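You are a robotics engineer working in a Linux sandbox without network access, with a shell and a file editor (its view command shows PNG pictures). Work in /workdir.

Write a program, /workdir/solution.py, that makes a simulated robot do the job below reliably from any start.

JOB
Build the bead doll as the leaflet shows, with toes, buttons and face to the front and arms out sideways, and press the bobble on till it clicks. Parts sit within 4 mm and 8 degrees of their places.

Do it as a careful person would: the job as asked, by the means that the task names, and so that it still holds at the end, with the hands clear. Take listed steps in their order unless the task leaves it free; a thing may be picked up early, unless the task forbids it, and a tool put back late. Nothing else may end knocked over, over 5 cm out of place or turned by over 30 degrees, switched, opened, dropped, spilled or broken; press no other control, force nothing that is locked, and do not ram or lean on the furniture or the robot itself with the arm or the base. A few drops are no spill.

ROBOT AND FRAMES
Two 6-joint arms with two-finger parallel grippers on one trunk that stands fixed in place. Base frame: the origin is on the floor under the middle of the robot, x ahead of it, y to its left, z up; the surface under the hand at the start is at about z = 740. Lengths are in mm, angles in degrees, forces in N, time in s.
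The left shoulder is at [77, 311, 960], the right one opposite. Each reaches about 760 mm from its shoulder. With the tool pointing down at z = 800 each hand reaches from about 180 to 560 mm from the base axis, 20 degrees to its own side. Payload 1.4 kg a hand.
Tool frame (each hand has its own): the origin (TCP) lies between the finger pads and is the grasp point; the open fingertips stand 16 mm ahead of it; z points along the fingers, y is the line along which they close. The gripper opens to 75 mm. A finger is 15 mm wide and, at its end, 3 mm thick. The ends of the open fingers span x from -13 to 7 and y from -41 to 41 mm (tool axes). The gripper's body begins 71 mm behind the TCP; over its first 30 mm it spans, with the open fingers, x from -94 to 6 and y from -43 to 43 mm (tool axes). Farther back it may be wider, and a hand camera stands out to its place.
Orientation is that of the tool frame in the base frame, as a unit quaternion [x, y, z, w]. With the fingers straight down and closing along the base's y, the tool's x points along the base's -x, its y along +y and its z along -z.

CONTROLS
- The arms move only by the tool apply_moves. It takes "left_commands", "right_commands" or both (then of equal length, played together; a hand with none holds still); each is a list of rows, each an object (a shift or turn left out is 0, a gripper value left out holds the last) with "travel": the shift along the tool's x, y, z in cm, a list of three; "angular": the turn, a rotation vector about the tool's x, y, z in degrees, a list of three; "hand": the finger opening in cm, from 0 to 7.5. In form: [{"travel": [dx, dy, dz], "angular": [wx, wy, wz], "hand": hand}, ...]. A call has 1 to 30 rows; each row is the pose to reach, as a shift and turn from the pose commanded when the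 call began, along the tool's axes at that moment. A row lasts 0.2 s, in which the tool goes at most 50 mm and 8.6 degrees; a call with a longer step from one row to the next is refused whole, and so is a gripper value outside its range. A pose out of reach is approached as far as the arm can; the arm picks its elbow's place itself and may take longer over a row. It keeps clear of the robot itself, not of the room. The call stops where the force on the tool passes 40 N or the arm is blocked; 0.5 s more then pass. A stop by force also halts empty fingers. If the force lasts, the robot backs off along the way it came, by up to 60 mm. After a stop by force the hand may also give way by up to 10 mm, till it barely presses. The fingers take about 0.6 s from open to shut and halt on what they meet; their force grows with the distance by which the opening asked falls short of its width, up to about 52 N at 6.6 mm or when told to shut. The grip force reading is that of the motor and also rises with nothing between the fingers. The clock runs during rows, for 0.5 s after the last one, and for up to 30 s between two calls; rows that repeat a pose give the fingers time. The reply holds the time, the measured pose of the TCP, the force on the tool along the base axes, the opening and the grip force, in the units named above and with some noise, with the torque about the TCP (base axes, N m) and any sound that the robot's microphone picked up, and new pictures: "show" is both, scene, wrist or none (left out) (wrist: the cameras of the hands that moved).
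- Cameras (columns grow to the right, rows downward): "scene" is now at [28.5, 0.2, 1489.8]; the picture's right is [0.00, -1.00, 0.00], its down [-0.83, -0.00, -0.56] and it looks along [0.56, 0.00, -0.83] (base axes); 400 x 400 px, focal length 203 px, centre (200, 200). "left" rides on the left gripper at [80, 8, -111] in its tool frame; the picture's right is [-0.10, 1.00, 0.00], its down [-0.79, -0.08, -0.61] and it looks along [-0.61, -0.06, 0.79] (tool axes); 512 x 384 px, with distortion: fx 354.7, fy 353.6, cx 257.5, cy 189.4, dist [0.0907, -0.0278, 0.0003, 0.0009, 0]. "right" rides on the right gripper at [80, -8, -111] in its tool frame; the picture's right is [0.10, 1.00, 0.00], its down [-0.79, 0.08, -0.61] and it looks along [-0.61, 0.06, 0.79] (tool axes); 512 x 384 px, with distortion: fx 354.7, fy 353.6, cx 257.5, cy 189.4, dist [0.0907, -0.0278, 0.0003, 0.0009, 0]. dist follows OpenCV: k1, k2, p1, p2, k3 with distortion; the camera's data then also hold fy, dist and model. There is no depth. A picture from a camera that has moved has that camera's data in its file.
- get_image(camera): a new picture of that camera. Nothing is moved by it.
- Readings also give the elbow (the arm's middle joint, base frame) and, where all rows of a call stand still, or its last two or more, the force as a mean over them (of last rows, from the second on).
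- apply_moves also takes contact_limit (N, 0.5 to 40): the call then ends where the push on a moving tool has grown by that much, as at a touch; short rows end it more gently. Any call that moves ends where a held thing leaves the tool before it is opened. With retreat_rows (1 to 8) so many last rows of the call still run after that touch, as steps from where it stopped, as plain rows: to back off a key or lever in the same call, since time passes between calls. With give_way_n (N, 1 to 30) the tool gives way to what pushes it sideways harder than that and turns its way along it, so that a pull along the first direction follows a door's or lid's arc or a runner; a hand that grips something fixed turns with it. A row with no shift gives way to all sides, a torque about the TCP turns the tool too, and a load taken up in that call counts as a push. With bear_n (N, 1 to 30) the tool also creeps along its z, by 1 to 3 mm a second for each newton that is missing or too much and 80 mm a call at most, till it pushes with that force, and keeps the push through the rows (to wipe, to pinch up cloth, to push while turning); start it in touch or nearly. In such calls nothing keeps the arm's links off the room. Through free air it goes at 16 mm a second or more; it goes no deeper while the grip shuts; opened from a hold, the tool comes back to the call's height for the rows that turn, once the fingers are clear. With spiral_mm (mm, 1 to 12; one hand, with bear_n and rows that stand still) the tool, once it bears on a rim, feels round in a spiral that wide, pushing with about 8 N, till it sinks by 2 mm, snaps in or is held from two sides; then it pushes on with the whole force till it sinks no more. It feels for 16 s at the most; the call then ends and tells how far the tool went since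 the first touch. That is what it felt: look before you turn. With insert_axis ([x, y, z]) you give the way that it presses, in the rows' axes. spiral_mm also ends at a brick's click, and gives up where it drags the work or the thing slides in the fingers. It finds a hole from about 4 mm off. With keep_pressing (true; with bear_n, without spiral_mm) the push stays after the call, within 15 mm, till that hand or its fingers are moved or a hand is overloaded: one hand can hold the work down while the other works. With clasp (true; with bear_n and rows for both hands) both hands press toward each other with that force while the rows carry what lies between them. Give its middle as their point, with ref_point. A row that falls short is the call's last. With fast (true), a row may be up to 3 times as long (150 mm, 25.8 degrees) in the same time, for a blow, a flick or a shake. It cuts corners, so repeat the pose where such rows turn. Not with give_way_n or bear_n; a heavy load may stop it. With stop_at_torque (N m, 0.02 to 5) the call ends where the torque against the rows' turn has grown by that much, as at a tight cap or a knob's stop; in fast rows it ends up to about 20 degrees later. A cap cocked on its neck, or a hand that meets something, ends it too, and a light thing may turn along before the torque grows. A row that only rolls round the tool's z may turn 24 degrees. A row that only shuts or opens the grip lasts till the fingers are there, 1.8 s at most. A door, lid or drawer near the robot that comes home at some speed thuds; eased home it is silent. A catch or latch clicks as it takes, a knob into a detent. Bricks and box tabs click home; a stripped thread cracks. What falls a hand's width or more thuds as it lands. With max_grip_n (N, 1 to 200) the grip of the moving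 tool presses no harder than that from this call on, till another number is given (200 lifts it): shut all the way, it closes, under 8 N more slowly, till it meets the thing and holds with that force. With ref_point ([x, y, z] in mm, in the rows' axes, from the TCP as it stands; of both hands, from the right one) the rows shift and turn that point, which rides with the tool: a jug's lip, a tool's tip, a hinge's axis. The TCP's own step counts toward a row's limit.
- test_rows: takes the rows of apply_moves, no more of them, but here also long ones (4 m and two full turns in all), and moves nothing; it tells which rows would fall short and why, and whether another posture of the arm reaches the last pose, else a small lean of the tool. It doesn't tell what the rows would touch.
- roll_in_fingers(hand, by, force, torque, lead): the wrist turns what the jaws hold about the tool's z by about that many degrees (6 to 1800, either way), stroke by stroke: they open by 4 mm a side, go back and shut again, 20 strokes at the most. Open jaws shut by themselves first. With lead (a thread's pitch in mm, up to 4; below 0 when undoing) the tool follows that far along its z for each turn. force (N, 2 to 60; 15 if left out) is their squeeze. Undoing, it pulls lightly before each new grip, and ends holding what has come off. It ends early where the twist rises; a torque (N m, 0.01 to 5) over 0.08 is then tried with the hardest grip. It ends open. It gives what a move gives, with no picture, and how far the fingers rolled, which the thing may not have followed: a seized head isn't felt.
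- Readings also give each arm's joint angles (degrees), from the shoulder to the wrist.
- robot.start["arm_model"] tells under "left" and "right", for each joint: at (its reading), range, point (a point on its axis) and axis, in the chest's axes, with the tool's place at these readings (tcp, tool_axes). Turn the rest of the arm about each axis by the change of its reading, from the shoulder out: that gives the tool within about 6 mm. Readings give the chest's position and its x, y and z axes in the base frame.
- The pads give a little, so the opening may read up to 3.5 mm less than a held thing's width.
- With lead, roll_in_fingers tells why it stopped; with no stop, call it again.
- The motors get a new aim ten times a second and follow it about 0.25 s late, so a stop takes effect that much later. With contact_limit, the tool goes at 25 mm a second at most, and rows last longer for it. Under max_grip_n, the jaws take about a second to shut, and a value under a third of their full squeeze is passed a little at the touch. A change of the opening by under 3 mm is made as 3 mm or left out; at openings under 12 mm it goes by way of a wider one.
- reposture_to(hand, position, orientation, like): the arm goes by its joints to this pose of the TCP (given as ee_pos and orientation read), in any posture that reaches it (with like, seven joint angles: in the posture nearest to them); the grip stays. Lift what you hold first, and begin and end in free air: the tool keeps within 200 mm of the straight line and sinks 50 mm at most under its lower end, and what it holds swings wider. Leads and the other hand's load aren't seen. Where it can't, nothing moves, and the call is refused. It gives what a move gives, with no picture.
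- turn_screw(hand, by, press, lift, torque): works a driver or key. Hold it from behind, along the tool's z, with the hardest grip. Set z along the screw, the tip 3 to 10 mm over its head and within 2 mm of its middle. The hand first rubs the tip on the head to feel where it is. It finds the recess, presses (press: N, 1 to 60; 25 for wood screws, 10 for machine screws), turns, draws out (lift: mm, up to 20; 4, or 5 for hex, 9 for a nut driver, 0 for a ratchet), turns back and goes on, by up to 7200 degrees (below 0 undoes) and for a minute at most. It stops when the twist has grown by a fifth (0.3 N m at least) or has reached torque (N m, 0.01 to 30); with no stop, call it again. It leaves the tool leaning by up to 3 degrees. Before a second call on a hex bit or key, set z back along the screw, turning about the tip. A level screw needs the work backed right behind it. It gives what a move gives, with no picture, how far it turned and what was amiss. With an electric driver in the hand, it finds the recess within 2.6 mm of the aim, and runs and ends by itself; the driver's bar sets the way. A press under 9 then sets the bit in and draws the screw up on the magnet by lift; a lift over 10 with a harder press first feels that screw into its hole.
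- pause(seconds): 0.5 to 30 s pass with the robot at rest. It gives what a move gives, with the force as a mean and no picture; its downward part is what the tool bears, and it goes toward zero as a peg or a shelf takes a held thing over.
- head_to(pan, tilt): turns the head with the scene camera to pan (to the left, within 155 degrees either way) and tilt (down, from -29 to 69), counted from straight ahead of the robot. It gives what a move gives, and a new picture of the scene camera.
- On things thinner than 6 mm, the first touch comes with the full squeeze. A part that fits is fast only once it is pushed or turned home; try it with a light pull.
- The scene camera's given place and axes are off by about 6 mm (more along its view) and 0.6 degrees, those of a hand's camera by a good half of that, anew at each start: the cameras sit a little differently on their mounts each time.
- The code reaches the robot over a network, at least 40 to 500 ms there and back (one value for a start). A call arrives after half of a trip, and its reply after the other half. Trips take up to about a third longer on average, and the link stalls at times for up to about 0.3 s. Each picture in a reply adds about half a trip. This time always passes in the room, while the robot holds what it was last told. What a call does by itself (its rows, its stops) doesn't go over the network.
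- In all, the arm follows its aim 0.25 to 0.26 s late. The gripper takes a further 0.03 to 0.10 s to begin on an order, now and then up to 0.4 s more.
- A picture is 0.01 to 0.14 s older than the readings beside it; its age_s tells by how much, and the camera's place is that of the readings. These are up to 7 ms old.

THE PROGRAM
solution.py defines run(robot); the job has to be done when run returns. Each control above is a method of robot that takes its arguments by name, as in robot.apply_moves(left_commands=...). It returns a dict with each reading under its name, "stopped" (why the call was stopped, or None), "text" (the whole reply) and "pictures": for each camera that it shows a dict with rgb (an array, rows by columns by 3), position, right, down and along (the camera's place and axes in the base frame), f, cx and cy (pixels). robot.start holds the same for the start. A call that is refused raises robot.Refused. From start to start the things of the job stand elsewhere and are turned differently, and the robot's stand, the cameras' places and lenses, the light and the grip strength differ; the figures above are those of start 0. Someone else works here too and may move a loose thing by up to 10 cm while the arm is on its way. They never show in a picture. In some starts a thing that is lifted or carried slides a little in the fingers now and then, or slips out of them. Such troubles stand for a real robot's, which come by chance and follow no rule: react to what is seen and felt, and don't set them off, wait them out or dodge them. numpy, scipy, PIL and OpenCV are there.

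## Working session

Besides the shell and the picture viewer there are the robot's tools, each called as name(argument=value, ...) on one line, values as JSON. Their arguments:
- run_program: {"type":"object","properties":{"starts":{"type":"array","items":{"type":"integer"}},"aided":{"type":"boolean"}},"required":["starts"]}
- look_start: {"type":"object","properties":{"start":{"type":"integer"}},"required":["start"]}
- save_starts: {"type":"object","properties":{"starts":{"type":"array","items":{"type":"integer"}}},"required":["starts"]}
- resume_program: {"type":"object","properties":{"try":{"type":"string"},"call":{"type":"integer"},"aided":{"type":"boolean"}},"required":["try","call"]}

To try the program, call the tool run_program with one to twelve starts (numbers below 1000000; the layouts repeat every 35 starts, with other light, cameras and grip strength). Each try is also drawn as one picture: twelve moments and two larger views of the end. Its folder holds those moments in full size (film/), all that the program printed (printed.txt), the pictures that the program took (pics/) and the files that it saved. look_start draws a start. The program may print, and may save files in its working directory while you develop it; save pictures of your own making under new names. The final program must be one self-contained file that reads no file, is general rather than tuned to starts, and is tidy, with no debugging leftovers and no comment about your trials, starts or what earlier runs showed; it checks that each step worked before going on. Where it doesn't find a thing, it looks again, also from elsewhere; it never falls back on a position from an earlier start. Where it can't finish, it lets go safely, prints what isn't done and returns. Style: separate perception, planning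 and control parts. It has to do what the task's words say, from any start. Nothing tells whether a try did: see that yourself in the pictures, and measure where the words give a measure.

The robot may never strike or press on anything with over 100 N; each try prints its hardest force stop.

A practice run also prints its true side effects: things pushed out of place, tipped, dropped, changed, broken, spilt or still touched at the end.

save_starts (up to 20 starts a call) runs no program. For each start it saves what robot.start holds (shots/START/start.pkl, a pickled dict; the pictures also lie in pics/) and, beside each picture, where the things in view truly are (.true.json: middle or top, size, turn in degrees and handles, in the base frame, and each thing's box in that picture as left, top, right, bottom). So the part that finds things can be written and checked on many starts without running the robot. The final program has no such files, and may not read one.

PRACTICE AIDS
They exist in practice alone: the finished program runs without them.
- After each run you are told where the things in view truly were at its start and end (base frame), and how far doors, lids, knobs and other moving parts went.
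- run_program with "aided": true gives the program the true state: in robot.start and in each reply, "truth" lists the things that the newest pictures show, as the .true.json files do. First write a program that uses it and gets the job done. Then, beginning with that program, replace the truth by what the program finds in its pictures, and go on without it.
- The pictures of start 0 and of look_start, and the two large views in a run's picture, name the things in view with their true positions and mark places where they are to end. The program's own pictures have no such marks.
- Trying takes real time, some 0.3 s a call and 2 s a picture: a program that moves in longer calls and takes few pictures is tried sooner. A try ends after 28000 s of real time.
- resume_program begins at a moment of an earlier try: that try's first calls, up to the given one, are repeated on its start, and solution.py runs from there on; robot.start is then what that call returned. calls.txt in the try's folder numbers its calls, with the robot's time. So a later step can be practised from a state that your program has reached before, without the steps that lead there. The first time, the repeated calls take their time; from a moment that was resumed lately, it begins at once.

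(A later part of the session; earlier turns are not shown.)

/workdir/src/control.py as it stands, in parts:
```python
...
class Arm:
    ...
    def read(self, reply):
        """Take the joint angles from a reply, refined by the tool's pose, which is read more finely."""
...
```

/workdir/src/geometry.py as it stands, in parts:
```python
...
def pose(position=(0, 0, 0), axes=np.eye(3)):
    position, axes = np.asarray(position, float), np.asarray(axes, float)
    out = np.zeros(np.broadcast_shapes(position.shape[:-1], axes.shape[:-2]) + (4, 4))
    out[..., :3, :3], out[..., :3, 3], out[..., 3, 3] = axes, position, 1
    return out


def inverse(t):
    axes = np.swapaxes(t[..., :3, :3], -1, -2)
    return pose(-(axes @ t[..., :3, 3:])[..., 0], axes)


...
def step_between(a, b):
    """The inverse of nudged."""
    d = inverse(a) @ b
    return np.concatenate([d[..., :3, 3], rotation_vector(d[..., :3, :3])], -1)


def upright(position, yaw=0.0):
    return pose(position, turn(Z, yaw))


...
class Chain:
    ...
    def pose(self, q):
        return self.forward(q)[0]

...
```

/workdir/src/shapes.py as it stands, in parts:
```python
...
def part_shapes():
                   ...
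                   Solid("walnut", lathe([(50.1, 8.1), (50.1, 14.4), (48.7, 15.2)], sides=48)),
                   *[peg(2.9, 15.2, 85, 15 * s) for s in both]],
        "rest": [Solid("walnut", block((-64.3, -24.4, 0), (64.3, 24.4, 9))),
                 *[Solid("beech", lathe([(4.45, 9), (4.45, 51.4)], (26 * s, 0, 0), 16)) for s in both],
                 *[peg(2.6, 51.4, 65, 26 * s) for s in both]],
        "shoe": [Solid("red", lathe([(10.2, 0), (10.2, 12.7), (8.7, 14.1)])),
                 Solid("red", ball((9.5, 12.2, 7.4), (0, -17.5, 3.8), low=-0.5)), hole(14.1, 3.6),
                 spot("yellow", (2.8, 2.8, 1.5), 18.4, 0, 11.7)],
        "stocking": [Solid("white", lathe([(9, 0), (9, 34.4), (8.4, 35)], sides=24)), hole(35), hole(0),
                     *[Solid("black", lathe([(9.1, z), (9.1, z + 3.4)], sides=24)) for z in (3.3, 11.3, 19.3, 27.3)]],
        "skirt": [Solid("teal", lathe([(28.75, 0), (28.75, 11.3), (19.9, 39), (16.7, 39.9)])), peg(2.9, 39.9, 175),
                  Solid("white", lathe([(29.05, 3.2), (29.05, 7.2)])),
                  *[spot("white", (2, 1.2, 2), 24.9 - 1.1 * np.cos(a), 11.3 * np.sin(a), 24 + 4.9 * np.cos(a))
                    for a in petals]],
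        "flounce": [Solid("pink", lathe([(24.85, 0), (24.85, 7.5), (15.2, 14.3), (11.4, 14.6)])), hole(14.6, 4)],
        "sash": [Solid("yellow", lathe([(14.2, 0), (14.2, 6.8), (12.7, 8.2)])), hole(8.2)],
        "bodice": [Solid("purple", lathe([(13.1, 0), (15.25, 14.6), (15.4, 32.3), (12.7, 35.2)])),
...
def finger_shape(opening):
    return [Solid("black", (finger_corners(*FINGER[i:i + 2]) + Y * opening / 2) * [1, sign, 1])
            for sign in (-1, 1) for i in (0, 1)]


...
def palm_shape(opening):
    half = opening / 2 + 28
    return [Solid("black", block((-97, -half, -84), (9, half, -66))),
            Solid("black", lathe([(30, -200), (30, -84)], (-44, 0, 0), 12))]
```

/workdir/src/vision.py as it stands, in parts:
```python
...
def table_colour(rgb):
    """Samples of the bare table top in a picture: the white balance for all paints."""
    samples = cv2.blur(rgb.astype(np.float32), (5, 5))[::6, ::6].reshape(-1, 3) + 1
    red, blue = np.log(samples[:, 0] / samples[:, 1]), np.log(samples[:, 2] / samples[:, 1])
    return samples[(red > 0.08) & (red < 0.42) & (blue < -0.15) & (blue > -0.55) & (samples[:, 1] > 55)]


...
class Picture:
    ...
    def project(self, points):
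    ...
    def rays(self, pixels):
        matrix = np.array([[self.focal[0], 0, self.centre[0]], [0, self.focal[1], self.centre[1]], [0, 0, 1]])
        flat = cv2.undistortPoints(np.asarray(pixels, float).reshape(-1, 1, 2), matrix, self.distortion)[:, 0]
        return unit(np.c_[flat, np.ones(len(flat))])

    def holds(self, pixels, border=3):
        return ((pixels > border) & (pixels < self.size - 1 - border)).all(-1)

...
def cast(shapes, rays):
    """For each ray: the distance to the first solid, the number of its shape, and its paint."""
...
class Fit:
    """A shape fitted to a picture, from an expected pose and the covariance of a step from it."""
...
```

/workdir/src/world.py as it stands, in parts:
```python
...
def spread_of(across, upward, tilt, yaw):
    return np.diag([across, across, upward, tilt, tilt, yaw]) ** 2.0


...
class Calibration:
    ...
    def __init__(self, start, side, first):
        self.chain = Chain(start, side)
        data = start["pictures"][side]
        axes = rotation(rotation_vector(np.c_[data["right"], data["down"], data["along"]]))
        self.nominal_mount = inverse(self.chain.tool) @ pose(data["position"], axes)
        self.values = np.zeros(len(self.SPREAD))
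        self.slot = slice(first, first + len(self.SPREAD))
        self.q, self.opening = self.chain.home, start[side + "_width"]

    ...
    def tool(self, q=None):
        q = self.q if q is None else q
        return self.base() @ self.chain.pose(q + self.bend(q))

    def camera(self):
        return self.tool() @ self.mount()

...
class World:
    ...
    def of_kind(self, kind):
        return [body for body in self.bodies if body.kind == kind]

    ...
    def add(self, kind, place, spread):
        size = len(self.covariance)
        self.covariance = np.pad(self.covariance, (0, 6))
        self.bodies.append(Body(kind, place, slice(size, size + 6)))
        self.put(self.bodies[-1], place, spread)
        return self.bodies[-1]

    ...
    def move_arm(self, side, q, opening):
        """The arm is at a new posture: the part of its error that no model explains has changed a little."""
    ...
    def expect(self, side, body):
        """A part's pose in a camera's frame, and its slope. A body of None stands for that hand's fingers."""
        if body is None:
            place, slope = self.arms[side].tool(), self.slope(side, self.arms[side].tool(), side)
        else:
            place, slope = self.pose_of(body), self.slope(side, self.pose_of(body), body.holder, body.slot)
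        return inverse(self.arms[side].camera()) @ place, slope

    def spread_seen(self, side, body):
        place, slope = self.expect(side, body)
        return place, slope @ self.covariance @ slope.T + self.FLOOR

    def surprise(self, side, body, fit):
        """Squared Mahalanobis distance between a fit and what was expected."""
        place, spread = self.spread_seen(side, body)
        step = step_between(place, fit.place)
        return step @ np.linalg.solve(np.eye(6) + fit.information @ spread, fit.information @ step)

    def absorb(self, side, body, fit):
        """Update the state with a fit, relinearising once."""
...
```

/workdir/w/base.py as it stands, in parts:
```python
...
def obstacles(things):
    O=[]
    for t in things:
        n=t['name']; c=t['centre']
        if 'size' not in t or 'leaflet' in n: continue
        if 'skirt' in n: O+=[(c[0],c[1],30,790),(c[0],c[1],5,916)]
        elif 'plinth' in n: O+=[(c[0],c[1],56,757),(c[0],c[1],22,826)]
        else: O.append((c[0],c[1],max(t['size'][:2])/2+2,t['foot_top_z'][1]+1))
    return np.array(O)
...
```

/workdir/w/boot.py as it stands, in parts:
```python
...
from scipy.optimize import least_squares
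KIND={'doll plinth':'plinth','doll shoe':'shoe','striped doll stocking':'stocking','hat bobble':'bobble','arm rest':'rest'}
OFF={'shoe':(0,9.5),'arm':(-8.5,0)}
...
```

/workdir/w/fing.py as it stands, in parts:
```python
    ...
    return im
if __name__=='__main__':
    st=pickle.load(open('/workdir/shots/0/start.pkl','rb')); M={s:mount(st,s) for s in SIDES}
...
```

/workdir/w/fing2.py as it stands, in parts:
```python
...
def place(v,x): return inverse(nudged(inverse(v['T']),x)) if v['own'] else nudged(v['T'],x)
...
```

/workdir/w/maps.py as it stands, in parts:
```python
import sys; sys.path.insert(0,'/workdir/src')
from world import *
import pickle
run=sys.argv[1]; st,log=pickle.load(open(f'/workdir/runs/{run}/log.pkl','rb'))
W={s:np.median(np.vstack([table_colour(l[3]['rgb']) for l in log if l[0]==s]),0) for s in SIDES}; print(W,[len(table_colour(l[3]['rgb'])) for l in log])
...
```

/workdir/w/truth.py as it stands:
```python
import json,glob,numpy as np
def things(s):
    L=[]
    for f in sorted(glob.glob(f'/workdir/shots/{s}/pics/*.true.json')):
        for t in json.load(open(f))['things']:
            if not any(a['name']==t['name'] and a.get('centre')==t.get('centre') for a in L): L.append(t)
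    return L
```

View /workdir/w/a.png

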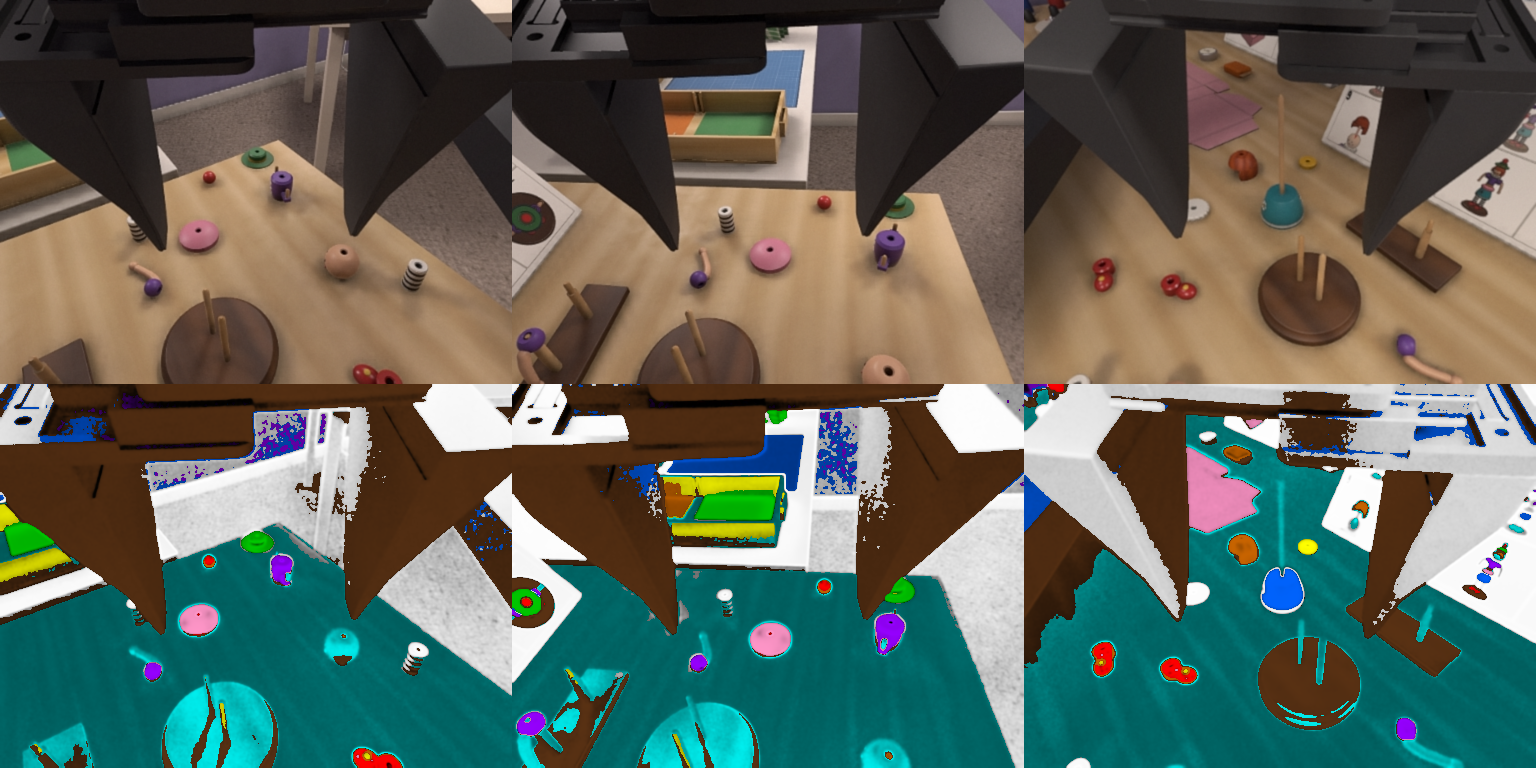

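```bash
cd /workdir; cat > w/tr.py <<'E'
import sys; sys.path.insert(0,'/workdir/src'); sys.path.insert(0,'/workdir/w')
from world import *
from truth import things
import pickle,time
np.set_printoptions(precision=2,suppress=True,linewidth=200)
KIND={'doll plinth':'plinth','doll shoe':'shoe','striped doll stocking':'stocking','hat bobble':'bobble','arm rest':'rest'}
OFF={'shoe':(0,9.5),'arm':(-8.5,0)}
def true_pose(t):
    k=KIND.get(t['name'],t['name'].replace('doll ',''))
    if k not in SHAPES or 'yaw' not in t: return None,None
    if t.get('tilt',0)>8: return k,None
    T=upright([*t['centre'][:2],t['foot_top_z'][0]],t['yaw'])@pose([*OFF.get(k,(0,0)),0])
    if k=='arm': T[2,3]=t['foot_top_z'][1]-15.6
    return k,T
def load(run):
    d=pickle.load(open(f'/workdir/runs/{run}/log.pkl','rb')); n=int(run.split('start')[1])%35
    if isinstance(d,tuple): st,log=d
    else:
        st=pickle.load(open(f'/workdir/shots/{n}/start.pkl','rb')); log=[]
        from control import Arm
        class R: start=st
        A={s:Arm(R,s) for s in SIDES}
        for (t0,a),(t1,b) in zip(d,d[1:]):
            if t0=='pause':
                s=list(b['pictures'])[0]; A[s].read(a); log.append((s,A[s].q.copy(),75.,b['pictures'][s],b['truth']))
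    L=things(n)
    for l in log:
        for t in (l[4] or []):
            if 'size' in t and not any(a['name']==t['name'] and np.linalg.norm(np.array(a['centre'])-t['centre'])<25 for a in L if 'centre' in a): L.append(t)
    return st,log,L
if __name__=='__main__':
  stats={}; 
  for run in sys.argv[1:]:
    st,log,L=load(run); W=World(st); t0=time.time()
    white={s:np.median(np.vstack([table_colour(l[3]['rgb']) for l in log if l[0]==s][:10]),0) for s in SIDES}
    for t in L:
        k,T=true_pose(t)
        if T is not None: b=W.add(k,T,spread_of(0.6,0.1 if k!='arm' else .7,0.1 if k!='arm' else 1.5,0.6)); b.faced=True; b.T=T
    sur=[]; Q={}; inn=[]
    for i,(s,q,w,p,_) in enumerate(log):
        W.move_arm(s,q,w); pic=Picture(p,white[s]); w=round(w)
        f=Fit(pic,*W.spread_seen(s,None),finger_shape(w),[(W.expect(s,None)[0],palm_shape(w))])
        if f.quality>.5: W.absorb(s,None,f)
        c0=W.arms[s].tool(); n=0
        for b in sorted(W.bodies,key=lambda b:'skirt flounce hat bodice wig shoe sash bobble plinth ruff stocking rest head arm'.split().index(b.kind)):
            cam=inverse(W.arms[s].camera()); pl=cam@b.place
            if pl[2,3]<30 or not pic.holds(pic.project(pl[:3,3]),-60): continue
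            oth=[(cam@W.arms[s].tool(),finger_shape(w)+palm_shape(w))]+[(cam@o.place,o.solids) for o in W.bodies if o is not b]
            f=Fit(pic,*W.spread_seen(s,b),b.solids,oth)
            if f.count<15: continue
            Q.setdefault(b.kind,[]).append(f.quality)
            if f.quality>.45:
                z=W.surprise(s,b,f); sur.append(z)
                if z<40: W.absorb(s,b,f); n+=1
        if n>2:
            inn.append(step_between(c0,W.arms[s].tool()))
            cam=inverse(W.arms[s].camera()); sh=[(cam@W.arms[s].tool(),finger_shape(w)+palm_shape(w))]+[(cam@o.place,o.solids) for o in W.bodies]
            uv=np.stack(np.meshgrid(np.arange(1,512,2),np.arange(1,384,2)),-1); r=pic.rays(uv); d,o,pa=cast(sh,r); C=inverse(cam); rw=r@C[:3,:3].T; P=C[:3,3]+rw*((740-C[2,3])/rw[:,2:])
            pa[(o<0)&(rw[:,2]<0)&(np.linalg.norm(P[:,:2]-W.of_kind('plinth')[0].place[:2,3],axis=1)<150)&(P[:,0]>240)]=PAINT_NAMES.index('table'); pa[o==0]=-1
            pa=pa.reshape(192,256); im=cv2.GaussianBlur(pic.image,(0,0),.7)[1::2,1::2]
            for k in set(pa.ravel())-{-1}:
                m=cv2.erode((pa==k).astype(np.uint8),np.ones((3,3)))>0; v=im[m]
                if len(v): stats.setdefault(PAINT_NAMES[k],[]).append(v[np.random.permutation(len(v))[:150]])
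    inn=np.array(inn); print(run,len(log),'t',round(time.time()-t0,1),'surprise',np.percentile(sur,[50,90,99]),'innov rms late',np.sqrt((inn[len(inn)//3:]**2).mean(0)))
    print('  Q',{k:np.percentile(v,[10,50]).round(2).tolist() for k,v in Q.items()})
    print('  err',np.abs([step_between(b.T,b.place) for b in W.bodies]).max(0))
    for s in SIDES: print('  ',W.arms[s].values[:12],W.arms[s].values[12:18]*100,W.arms[s].values[19:27])
  pickle.dump({k:np.vstack(v) for k,v in stats.items()},open('/workdir/w/colstats.pkl','wb'))
E
python3 w/tr.py 012_start1 012_start2 012_start9 012_start33 008_start6 008_start33
```

```text
012_start1 14 t 5.1 surprise [ 0.45  3.73 12.1 ] innov rms late [1.28 1.19 1.33 0.16 0.33 0.85]
  Q {'wig': [0.73, 0.9], 'ruff': [0.62, 0.8], 'head': [0.41, 0.56], 'skirt': [0.61, 0.67], 'shoe': [0.75, 0.91], 'sash': [0.91, 0.93], 'plinth': [0.73, 0.81], 'stocking': [0.54, 0.71], 'flounce': [0.53, 0.61], 'hat': [0.8, 0.85], 'bodice': [0.77, 0.8], 'bobble': [0.92, 0.96], 'rest': [0.74, 0.81], 'arm': [0.6, 0.72]}
  err [0.82 0.52 0.15 0.38 0.66 0.38]
   [ 8.94  1.96 -0.55 -0.13 -1.36 -0.08  0.15  0.59  0.4   1.29  0.18  0.76] [-0.28 -0.02  0.14  0.1  -0.77 -0.09] [ 0.03  0.05  0.05  0.32  0.   -0.27  0.83  0.91]
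   [-0.96 -3.05 -1.19 -0.02 -1.07 -0.03 -0.06  0.52 -0.06 -0.06 -0.43  2.32] [ 0.13 -0.05 -0.32  0.01 -0.22 -0.13] [ 0.04  0.02  0.05  0.11 -0.   -1.44 -0.99 -3.4 ]
012_start2 14 t 5.1 surprise [0.28 1.28 2.16] innov rms late [1.3  1.43 1.23 0.74 0.4  1.33]
  Q {'skirt': [0.59, 0.65], 'wig': [0.68, 0.76], 'shoe': [0.79, 0.9], 'sash': [0.86, 0.88], 'plinth': [0.7, 0.82], 'ruff': [0.76, 0.91], 'head': [0.44, 0.68], 'flounce': [0.74, 0.83], 'stocking': [0.65, 0.77], 'rest': [0.77, 0.84], 'arm': [0.74, 0.81], 'hat': [0.8, 0.86], 'bodice': [0.71, 0.76], 'bobble': [0.92, 0.97]}
  err [1.26 0.7  0.41 0.29 0.63 0.24]
   [ 8.64  2.82 -3.71  0.08 -1.04  0.1  -0.17  0.34  0.11  1.94 -1.4  -0.45] [-0.54 -0.12 -0.16  0.06 -0.87 -0.08] [ 0.02  0.02  0.01  0.35 -0.   -0.56  1.04  1.69]
   [-8.29 -3.49 -1.36 -0.02 -0.86 -0.08 -0.15  0.33 -0.12 -1.79 -0.67  4.14] [ 0.1   0.07 -0.28 -0.16 -0.14 -0.21] [0.03 0.   0.07 0.06 0.   2.31 0.96 2.39]
012_start9 14 t 4.8 surprise [0.19 1.16 4.12] innov rms late [1.58 1.54 1.09 1.53 0.5  0.37]
  Q {'skirt': [0.52, 0.66], 'wig': [0.84, 0.93], 'ruff': [0.62, 0.82], 'shoe': [0.78, 0.92], 'sash': [0.9, 0.91], 'plinth': [0.76, 0.82], 'rest': [0.73, 0.82], 'arm': [0.7, 0.87], 'flounce': [0.8, 0.81], 'hat': [0.83, 0.87], 'bodice': [0.73, 0.8], 'stocking': [0.58, 0.73], 'head': [0.53, 0.62], 'bobble': [0.94, 0.95]}
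  err [0.91 0.54 0.45 0.43 0.85 0.26]
   [10.66 -1.69 -0.82 -0.23 -0.68 -0.24  0.42  0.19  0.24  2.08  2.09 -1.11] [-0.36  0.12 -0.11 -0.07 -0.78 -0.01] [ 0.03  0.04  0.11  0.32 -0.    0.73  2.66  1.56]
   [20.57  1.57 -3.71  0.67 -1.72 -0.05 -0.09  1.11  0.21  4.54  0.85 -0.52] [-0.03 -0.47 -0.56  0.05 -0.09 -0.31] [ 0.03  0.03  0.15  0.04  0.   -2.76  3.09 -0.78]
012_start33 14 t 5.0 surprise [ 0.71  5.58 15.61] innov rms late [7.88 5.36 3.84 1.08 1.56 0.38]
  Q {'skirt': [0.63, 0.7], 'wig': [0.62, 0.9], 'sash': [0.93, 0.93], 'plinth': [0.47, 0.79], 'ruff': [0.66, 0.87], 'stocking': [0.61, 0.69], 'rest': [0.65, 0.86], 'flounce': [0.36, 0.61], 'hat': [0.2, 0.85], 'bodice': [0.51, 0.8], 'head': [0.21, 0.6], 'arm': [0.68, 0.86], 'shoe': [0.57, 0.91], 'bobble': [0.37, 0.94]}
  err [0.66 0.58 0.23 0.21 0.56 0.31]
   [12.3  -1.14 -1.03 -0.06 -1.13 -0.3   0.53  0.56  0.47  2.26  2.23 -0.06] [-0.18 -0.15 -0.27 -0.08 -0.73 -0.06] [ 0.02  0.06  0.15  0.3  -0.    0.61 -1.8  -0.93]
   [ 24.71   5.24 -10.4   -2.39  -1.23  -0.01  -0.02  -1.34   0.42   6.03   0.28  -2.04] [-1.28  0.39 -0.97  0.35  0.07 -1.06] [-0.05  0.05  0.05 -0.03 -0.   -0.78  1.56 -6.46]
008_start6 94 t 29.3 surprise [ 0.78  7.76 17.94] innov rms late [1.4  1.49 1.28 0.27 0.26 0.51]
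  Q {'flounce': [0.4, 0.63], 'hat': [0.36, 0.85], 'bodice': [0.04, 0.58], 'shoe': [0.27, 0.67], 'bobble': [0.28, 0.65], 'plinth': [0.46, 0.75], 'stocking': [0.44, 0.68], 'rest': [0.59, 0.77], 'arm': [0.45, 0.76], 'skirt': [0.38, 0.76], 'head': [0.38, 0.55], 'wig': [0.42, 0.73], 'sash': [0.58, 0.77], 'ruff': [0.52, 0.66]}
  err [1.23 0.87 0.5  0.4  0.92 0.45]
   [ 7.79 -2.46 -6.67  0.19 -0.51 -0.26  0.47 -0.82 -0.33  1.63  2.37  1.49] [-0.68  0.11  0.56 -0.21  0.64 -0.32] [ 0.08  0.1  -0.59 -2.    0.   -1.94  2.98  0.53]
   [-10.61  -2.86  -0.6    0.13  -0.6    0.06   0.11   0.08  -0.97  -2.04   0.36   2.47] [-0.26  0.34  0.66  0.11 -0.3  -0.07] [ 0.05  0.1   0.09 -0.03  0.    1.45  4.62 -2.19]
008_start33 79 t 23.1 surprise [ 0.53  4.24 16.23] innov rms late [1.4  4.01 3.09 0.8  0.2  1.13]
  Q {'flounce': [0.32, 0.5], 'hat': [0.48, 0.86], 'bodice': [0.52, 0.7], 'shoe': [0.07, 0.66], 'bobble': [0.51, 0.7], 'plinth': [0.39, 0.74], 'ruff': [0.05, 0.66], 'stocking': [0.61, 0.78], 'rest': [0.56, 0.74], 'head': [0.07, 0.52], 'wig': [0.59, 0.78], 'arm': [0.54, 0.82], 'sash': [0.84, 0.9], 'skirt': [0.67, 0.83]}
  err [0.66 0.57 0.3  0.36 0.56 0.29]
   [12.85 -2.36 -4.89 -0.23 -1.06 -0.25  0.45  0.11 -0.12  2.94  2.37 -0.17] [ 0.26  0.03  0.   -0.1  -0.38  0.05] [ 0.05  0.06  0.42 -0.06 -0.    0.68 -1.53 -0.98]
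   [ 20.17  -2.2  -11.45  -0.39  -2.11   0.09   0.16   0.21  -1.66   6.95   0.26  -2.09] [-1.12  0.82  1.17  0.2  -0.23 -0.17] [ 0.17 -0.08  0.63  0.14  0.   -0.1   1.14 -6.55]
```

```bash
cd /workdir; ls; ls src w runs; wc -l src/*.py; cat src/geometry.py src/shapes.py
```

```text
pics
runs
shots
solution.py
src
start0
w
runs:
002_start1
004_start0
005_start33
006_start0
007_start0
008_start33
008_start6
009_start0
009_start2
010_start0
010_start2
011_start0
012_start1
012_start2
012_start33
012_start9

src:
__pycache__
control.py
geometry.py
shapes.py
vision.py
world.py

w:
V.pkl
V2.pkl
__pycache__
a.png
b.png
base.py
boot.py
col.py
colstats.pkl
crops.py
crops2.py
fing.pkl
fing.py
fing2.py
kerr.py
kerr2.py
kin.py
lay.py
lay2.py
maps.py
par.json
scenes0.png
scenes1.png
scenes2.png
shape.py
sheet.py
survey.py
tr.py
truth.py
vis.py
xarm.py
  137 src/control.py
  157 src/geometry.py
  164 src/shapes.py
  215 src/vision.py
  193 src/world.py
  866 total
import numpy as np
from scipy.spatial.transform import Rotation
# ---- begin
# ======================================================================================
# Geometry: poses are 4 x 4 matrices, lengths in mm, angles in degrees
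# ======================================================================================
X, Y, Z = np.eye(3)
SIDES = ("left", "right")


def unit(v):
    return v / np.linalg.norm(v, axis=-1, keepdims=True)


def wrap(angle):
    return (angle + 180.0) % 360.0 - 180.0


def skew(v):
    return np.cross(np.eye(3), np.asarray(v, float)[..., None, :])


def turn(axis, angle):
    """Rotation matrices about one unit axis."""
    k = skew(axis)
    a = np.radians(angle)[..., None, None]
    return np.eye(3) + np.sin(a) * k + (1 - np.cos(a)) * (k @ k)


def rotation(vector):
    return Rotation.from_rotvec(np.array(vector, float), degrees=True).as_matrix()


def rotation_vector(matrix):
    return Rotation.from_matrix(matrix).as_rotvec(degrees=True)


def pose(position=(0, 0, 0), axes=np.eye(3)):
    position, axes = np.asarray(position, float), np.asarray(axes, float)
    out = np.zeros(np.broadcast_shapes(position.shape[:-1], axes.shape[:-2]) + (4, 4))
    out[..., :3, :3], out[..., :3, 3], out[..., 3, 3] = axes, position, 1
    return out


def inverse(t):
    axes = np.swapaxes(t[..., :3, :3], -1, -2)
    return pose(-(axes @ t[..., :3, 3:])[..., 0], axes)


def apply(t, points):
    return points @ np.swapaxes(t[..., :3, :3], -1, -2) + t[..., None, :3, 3]


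def shifted(t, shift):
    return pose(t[..., :3, 3] + shift, t[..., :3, :3])


def nudged(t, step):
    """The pose after a shift and a turn, both along its own axes."""
    return t @ pose(step[..., :3], rotation(step[..., 3:]))


def step_between(a, b):
    """The inverse of nudged."""
    d = inverse(a) @ b
    return np.concatenate([d[..., :3, 3], rotation_vector(d[..., :3, :3])], -1)


def upright(position, yaw=0.0):
    return pose(position, turn(Z, yaw))


def yaw_of(t):
    return np.degrees(np.arctan2(t[..., 1, 0] - t[..., 0, 1], t[..., 0, 0] + t[..., 1, 1]))


def tilt_of(t):
    return np.degrees(np.arccos(np.clip(t[..., 2, 2], -1, 1)))


def bearing(v):
    return np.degrees(np.arctan2(v[..., 1], v[..., 0]))


def tool_axes(heading, pitch):
    """Fingers down, swung forward by pitch, with the hand's camera looking along heading."""
    return turn(Z, heading) @ turn(Y, 180.0 - np.asarray(pitch, float))


def signed_angle(a, b, axis):
    return np.degrees(np.arctan2(np.cross(a, b) @ axis, (a * b).sum(-1) - (a @ axis) * (b @ axis)))


class Chain:
    """Kinematics of one arm, for many postures at once."""

    JOINTS = [0, 1, 3, 4, 5, 6]

    def __init__(self, start, side):
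        model = start["arm_model"][side]
        chest = pose(start["chest position"], np.transpose(start["chest axes"]))
        self.home = np.array(model["at"])[self.JOINTS]
        self.low, self.high = np.array(model["range"])[self.JOINTS].T
        self.points = apply(chest, np.array(model["point"])[self.JOINTS])
        self.axes = unit(np.array(model["axis"])[self.JOINTS] @ chest[:3, :3].T)
        self.tool = chest @ pose(model["tcp"], rotation(rotation_vector(np.transpose(model["tool_axes"]))))
        self.base = self.points[0]
        self.wrist = self.points[5] + self.axes[5] * ((self.points[4] - self.points[5]) @ self.axes[5])

    def forward(self, q):
        """The tool's pose, and a point on each joint's axis and its direction."""
        q = np.asarray(q, float)
        frame, points, axes = np.eye(4), [], []
        for i, (point, axis) in enumerate(zip(self.points, self.axes)):
            r = turn(axis, q[..., i] - self.home[i])
            frame = frame @ pose(point - r @ point, r)
            points.append(frame[..., :3, :3] @ point + frame[..., :3, 3])
            axes.append(frame[..., :3, :3] @ axis)
        return frame @ self.tool, np.stack(points, -2), np.stack(axes, -2)

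    def pose(self, q):
        return self.forward(q)[0]

    def jacobian(self, q, point=None):
        """Shift of a point that rides with the tool, and turn of the tool, for a degree of each joint."""
        tool, points, axes = self.forward(q)
        point = tool[:3, 3] if point is None else point
        return np.vstack([np.radians(np.cross(axes, point - points)).T, axes.T])

    def solve(self, tool):
        """Joint angles for tool poses, and by how many degrees the elbow is from being stretched out."""
        yaw_axis, pitch_axis, swing_axis, roll_axis = self.axes[[0, 1, 4, 5]]
        motion = tool @ inverse(self.tool)
        wrist = motion[..., :3, :3] @ self.wrist + motion[..., :3, 3]
        yaw = signed_angle(self.wrist - self.base, wrist - self.base, yaw_axis)
        back = turn(yaw_axis, -yaw)
        rest = back @ motion[..., :3, :3]
        pointing = rest @ roll_axis
        sense = np.sign(np.cross(swing_axis, roll_axis) @ pitch_axis)
        swing = sense * np.degrees(np.arcsin(np.clip(pointing @ pitch_axis, -1, 1)) - np.arcsin(roll_axis @ pitch_axis))
        pitch = signed_angle(roll_axis, pointing, pitch_axis)
        before_roll = turn(pitch_axis, pitch) @ turn(swing_axis, swing)
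        roll = signed_angle(swing_axis, (np.swapaxes(before_roll, -1, -2) @ rest) @ swing_axis, roll_axis)
        reach = ((back @ (wrist - self.base)[..., None])[..., 0] + self.base - self.points[1]
                 - turn(pitch_axis, pitch) @ (self.wrist - self.points[3]))
        upper, fore = self.points[2] - self.points[1], self.points[3] - self.points[2]
        cosine = ((reach ** 2).sum(-1) - upper @ upper - fore @ fore) / (2 * np.linalg.norm(upper) * np.linalg.norm(fore))
        bend = np.degrees(np.arccos(np.clip(cosine, -1, 1)))
        elbow = bend - signed_angle(upper, fore, pitch_axis)
        shoulder = signed_angle(upper + turn(pitch_axis, elbow) @ fore, reach, pitch_axis)
        q = self.home + np.stack([yaw, shoulder, elbow, pitch - shoulder - elbow, swing, roll], -1)
        middle = (self.low + self.high) / 2
        return middle + wrap(q - middle), np.where(np.abs(cosine) < 1, bend - 12, -90.0)

    def room(self, q):
        """By how many degrees the joints keep off their limits."""
        return np.minimum(q - self.low, self.high - q).min(-1)
from geometry import *
from functools import lru_cache
from scipy.spatial import ConvexHull
# ---- begin
# ======================================================================================
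# Shapes: every part is a few convex solids. Its hole runs along z and its front faces -y.
# ======================================================================================
TABLE = 740.0

# A paint is log(red / green), log(blue / green) and log(brightness) against the table top,
# followed by the spread of each.
PAINTS = {
    "red": (0.97, 0.22, -0.7, 0.25, 0.15, 0.6), "auburn": (0.62, -0.26, -0.8, 0.17, 0.2, 0.6),
    "walnut": (0.15, 0.05, -1.05, 0.14, 0.15, 0.4), "white": (-0.14, 0.26, 0.1, 0.07, 0.09, 0.5),
    "pink": (0.31, 0.43, -0.05, 0.1, 0.1, 0.45), "purple": (0.19, 0.85, -0.55, 0.15, 0.2, 0.55),
    "skin": (0.09, 0.05, -0.1, 0.07, 0.09, 0.45), "green": (-0.5, -0.22, -0.75, 0.22, 0.18, 0.5),
    "teal": (-1.1, 0.35, -0.65, 0.45, 0.12, 0.5), "yellow": (0.1, -0.9, -0.35, 0.1, 0.35, 0.5),
    "beech": (0.03, -0.08, -0.25, 0.08, 0.13, 0.45), "black": (-0.1, 0.25, -1.4, 0.18, 0.2, 0.5),
    "hole": (0.2, 0.1, -1.6, 0.9, 0.9, 0.7), "rose": (0.4, 0.28, -0.2, 0.15, 0.12, 0.5),
    "table": (0.0, 0.0, -0.1, 0.04, 0.07, 0.35),
}
PAINT_NAMES = list(PAINTS)
PAINT_TABLE = np.array(list(PAINTS.values()), np.float32)
BEVELS = unit(np.array([d for d in np.ndindex(3, 3, 3) if d != (1, 1, 1)]) - 1.0)


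class Solid:
    """A convex solid of one paint. A mark is a small spot that shows which way a part faces."""

    def __init__(self, paint, corners, mark=False):
        self.paint, self.corners, self.mark = PAINT_NAMES.index(paint), np.asarray(corners, float), mark
        self.planes = np.unique(np.round(ConvexHull(self.corners).equations, 4), axis=0).astype(np.float32)
        self.centre = (self.corners.min(0) + self.corners.max(0)) / 2
        self.radius = np.linalg.norm(self.corners - self.centre, axis=1).max()

    def hit(self, origin, rays):
        """Distance along each ray to the solid, infinite where it misses."""
        found = np.full(len(rays), np.inf)
        offset = self.centre - origin
        near = np.flatnonzero(offset @ offset - (rays @ offset) ** 2 < self.radius ** 2)
        if len(near):
            slope = rays[near].astype(np.float32) @ self.planes[:, :3].T
            depth = -(self.planes[:, :3] @ origin + self.planes[:, 3]).astype(np.float32)
            with np.errstate(divide="ignore", invalid="ignore"):
                crossing = depth / slope
            enter = np.where(slope < 0, crossing, 0).max(1)
            found[near] = np.where(enter < np.where(slope >= 0, crossing, np.inf).min(1), enter, np.inf)
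        return found

    def skin(self, spacing):
        """Points strewn over the surface."""
        low, high = self.corners.min(0), self.corners.max(0)
        grid = np.stack(np.meshgrid(*[np.linspace(a, b, int((b - a) / spacing) + 2) for a, b in zip(low, high)]), -1)
        grid = grid.reshape(-1, 3)
        height = grid @ self.planes[:, :3].T + self.planes[:, 3]
        gap = height.max(1)
        points = (grid - gap[:, None] * self.planes[height.argmax(1), :3])[np.abs(gap) < 0.6 * spacing]
        return np.vstack([self.corners, points])


def lathe(profile, at=(0, 0, 0), sides=32, arc=None):
    a = np.radians(np.linspace(0, 360, sides, endpoint=False) if arc is None else np.linspace(*arc, sides))
    return np.vstack([np.c_[r * np.cos(a), r * np.sin(a), np.full(sides, z)] for r, z in profile]) + at


def ball(radius, at, low=-0.99, high=0.99, sides=24, rings=11):
    a = np.linspace(np.arcsin(low), np.arcsin(high), rings)
    return lathe(zip(np.cos(a), np.sin(a)), sides=sides) * radius + at


def block(low, high):
    return np.array([np.where(pick, high, low) for pick in np.ndindex(2, 2, 2)], float)


def peg(radius, foot, top, x=0.0):
    return Solid("beech", lathe([(radius, foot), (radius, top - 3.5), (0.7, top)], (x, 0, 0), 16))


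def hole(height, radius=3.4, x=0.0):
    return Solid("hole", lathe([(radius, height - 0.15), (radius, height + 0.15)], (x, 0, 0), 16))


def limb(a, b, radius):
    return Solid("skin", np.vstack([ball(radius, end, sides=12, rings=7) for end in (a, b)]))


def spot(paint, size, radius, angle, height):
    """A mark on a round part, at an angle from its front."""
    return Solid(paint, apply(upright((0, 0, height), angle), ball(size, (0, -radius, 0), sides=10, rings=5)), True)


def part_shapes():
    both = (-1, 1)
    petals = np.radians(np.arange(30, 390, 60))
    return {
        "plinth": [Solid("walnut", lathe([(54.8, 0), (54.8, 8.1)], sides=48)),
                   Solid("walnut", lathe([(50.1, 8.1), (50.1, 14.4), (48.7, 15.2)], sides=48)),
                   *[peg(2.9, 15.2, 85, 15 * s) for s in both]],
        "rest": [Solid("walnut", block((-64.3, -24.4, 0), (64.3, 24.4, 9))),
                 *[Solid("beech", lathe([(4.45, 9), (4.45, 51.4)], (26 * s, 0, 0), 16)) for s in both],
                 *[peg(2.6, 51.4, 65, 26 * s) for s in both]],
        "shoe": [Solid("red", lathe([(10.2, 0), (10.2, 12.7), (8.7, 14.1)])),
                 Solid("red", ball((9.5, 12.2, 7.4), (0, -17.5, 3.8), low=-0.5)), hole(14.1, 3.6),
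                 spot("yellow", (2.8, 2.8, 1.5), 18.4, 0, 11.7)],
        "stocking": [Solid("white", lathe([(9, 0), (9, 34.4), (8.4, 35)], sides=24)), hole(35), hole(0),
                     *[Solid("black", lathe([(9.1, z), (9.1, z + 3.4)], sides=24)) for z in (3.3, 11.3, 19.3, 27.3)]],
        "skirt": [Solid("teal", lathe([(28.75, 0), (28.75, 11.3), (19.9, 39), (16.7, 39.9)])), peg(2.9, 39.9, 175),
                  Solid("white", lathe([(29.05, 3.2), (29.05, 7.2)])),
                  *[spot("white", (2, 1.2, 2), 24.9 - 1.1 * np.cos(a), 11.3 * np.sin(a), 24 + 4.9 * np.cos(a))
                    for a in petals]],
        "flounce": [Solid("pink", lathe([(24.85, 0), (24.85, 7.5), (15.2, 14.3), (11.4, 14.6)])), hole(14.6, 4)],
        "sash": [Solid("yellow", lathe([(14.2, 0), (14.2, 6.8), (12.7, 8.2)])), hole(8.2)],
        "bodice": [Solid("purple", lathe([(13.1, 0), (15.25, 14.6), (15.4, 32.3), (12.7, 35.2)])),
                   Solid("purple", block((-31, -4.45, 13.8), (31, 4.45, 19.3))), hole(35.2),
                   *[peg(2.6, 19.3, 34.1, 27 * s) for s in both],
                   *[spot("white", 2.1, r, 0, z) for r, z in ((14, 8.8), (15, 17.7), (15, 26.6))]],
        "arm": [Solid("purple", ball(9.6, (0, 0, 7.4), -0.77, 0.77)), hole(14.8, 3.2), hole(0, 3.2),
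                limb((11.1, 0, 5.3), (16.5, 0, -6.5), 4.2), limb((16.5, 0, -6.5), (20.5, 0, -30.8), 4.2),
                Solid("skin", ball(5.3, (20.6, 0, -32.5), sides=16, rings=7))],
        "ruff": [Solid("white", lathe([(18.9, 0), (20.6, 4.7), (19.2, 6.9)])), hole(6.9)],
        "head": [Solid("skin", ball(19, (0, 0, 15.8), -0.83, 0.84, 32, 13)), hole(31.7),
                 *[spot("black", (1.7, 1.3, 2.2), 18.4, 19 * s, 17.2) for s in both],
                 *[spot("rose", 1.9, 18.3, 32 * s, 12) for s in both], spot("red", (3, 1.2, 1.3), 17.6, 0, 9.3)],
        "wig": [Solid("auburn", lathe([(22.4, 18.2), (18.9, 27), (11.8, 33.3)])),
                Solid("auburn", lathe([(24, 0), (22.4, 18.2)], sides=22, arc=(-24, 204))), hole(33.3),
                *[Solid("auburn", ball((2.7, 2.7, 9.6), (20.4 * s, -11.7, 9.1), sides=12, rings=7)) for s in both]],
        "hat": [Solid("green", lathe([(27, 0), (27, 1.8), (14.5, 4)])),
                Solid("green", lathe([(14.5, 1.8), (14.5, 13.3), (12.4, 15.5)])),
                Solid("yellow", lathe([(15.1, 2), (15.1, 7.5)])), hole(15.5)],
        "bobble": [Solid("red", ball(9.7, (0, 0, 8.5), -0.875, 0.995, 32, 13))],
    }


SHAPES = part_shapes()


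@lru_cache(None)
def skin_points(kind):
    spacing = 7.0 if kind in ("plinth", "rest") else 3.5
    points = np.vstack([solid.skin(spacing if solid.radius > 45 else 3.5) for solid in SHAPES[kind] if not solid.mark])
    return points[np.sort(np.unique(np.round(points / 3.0), axis=0, return_index=True)[1])]


# The hand, in the tool's frame. A finger is given by sections: z, x from, x to, y from, y to.
OPEN = 75.0
FINGER = ((15.7, -6.0, 5.8, 0.0, 2.9), (-11.1, -29.5, 5.8, 0.75, 7.2), (-62.0, -76.0, 6.2, 4.15, 27.3))
CAMERA_BOX = {"left": (87.0, 8.0, -120.0), "right": (87.0, -8.0, -120.0)}


def finger_corners(lower, upper):
    return np.array([(x, y, section[0]) for section in (lower, upper) for x in section[1:3] for y in section[3:]])


@lru_cache(64)
def finger_shape(opening):
    return [Solid("black", (finger_corners(*FINGER[i:i + 2]) + Y * opening / 2) * [1, sign, 1])
            for sign in (-1, 1) for i in (0, 1)]


@lru_cache(64)
def palm_shape(opening):
    half = opening / 2 + 28
    return [Solid("black", block((-97, -half, -84), (9, half, -66))),
            Solid("black", lathe([(30, -200), (30, -84)], (-44, 0, 0), 12))]
```

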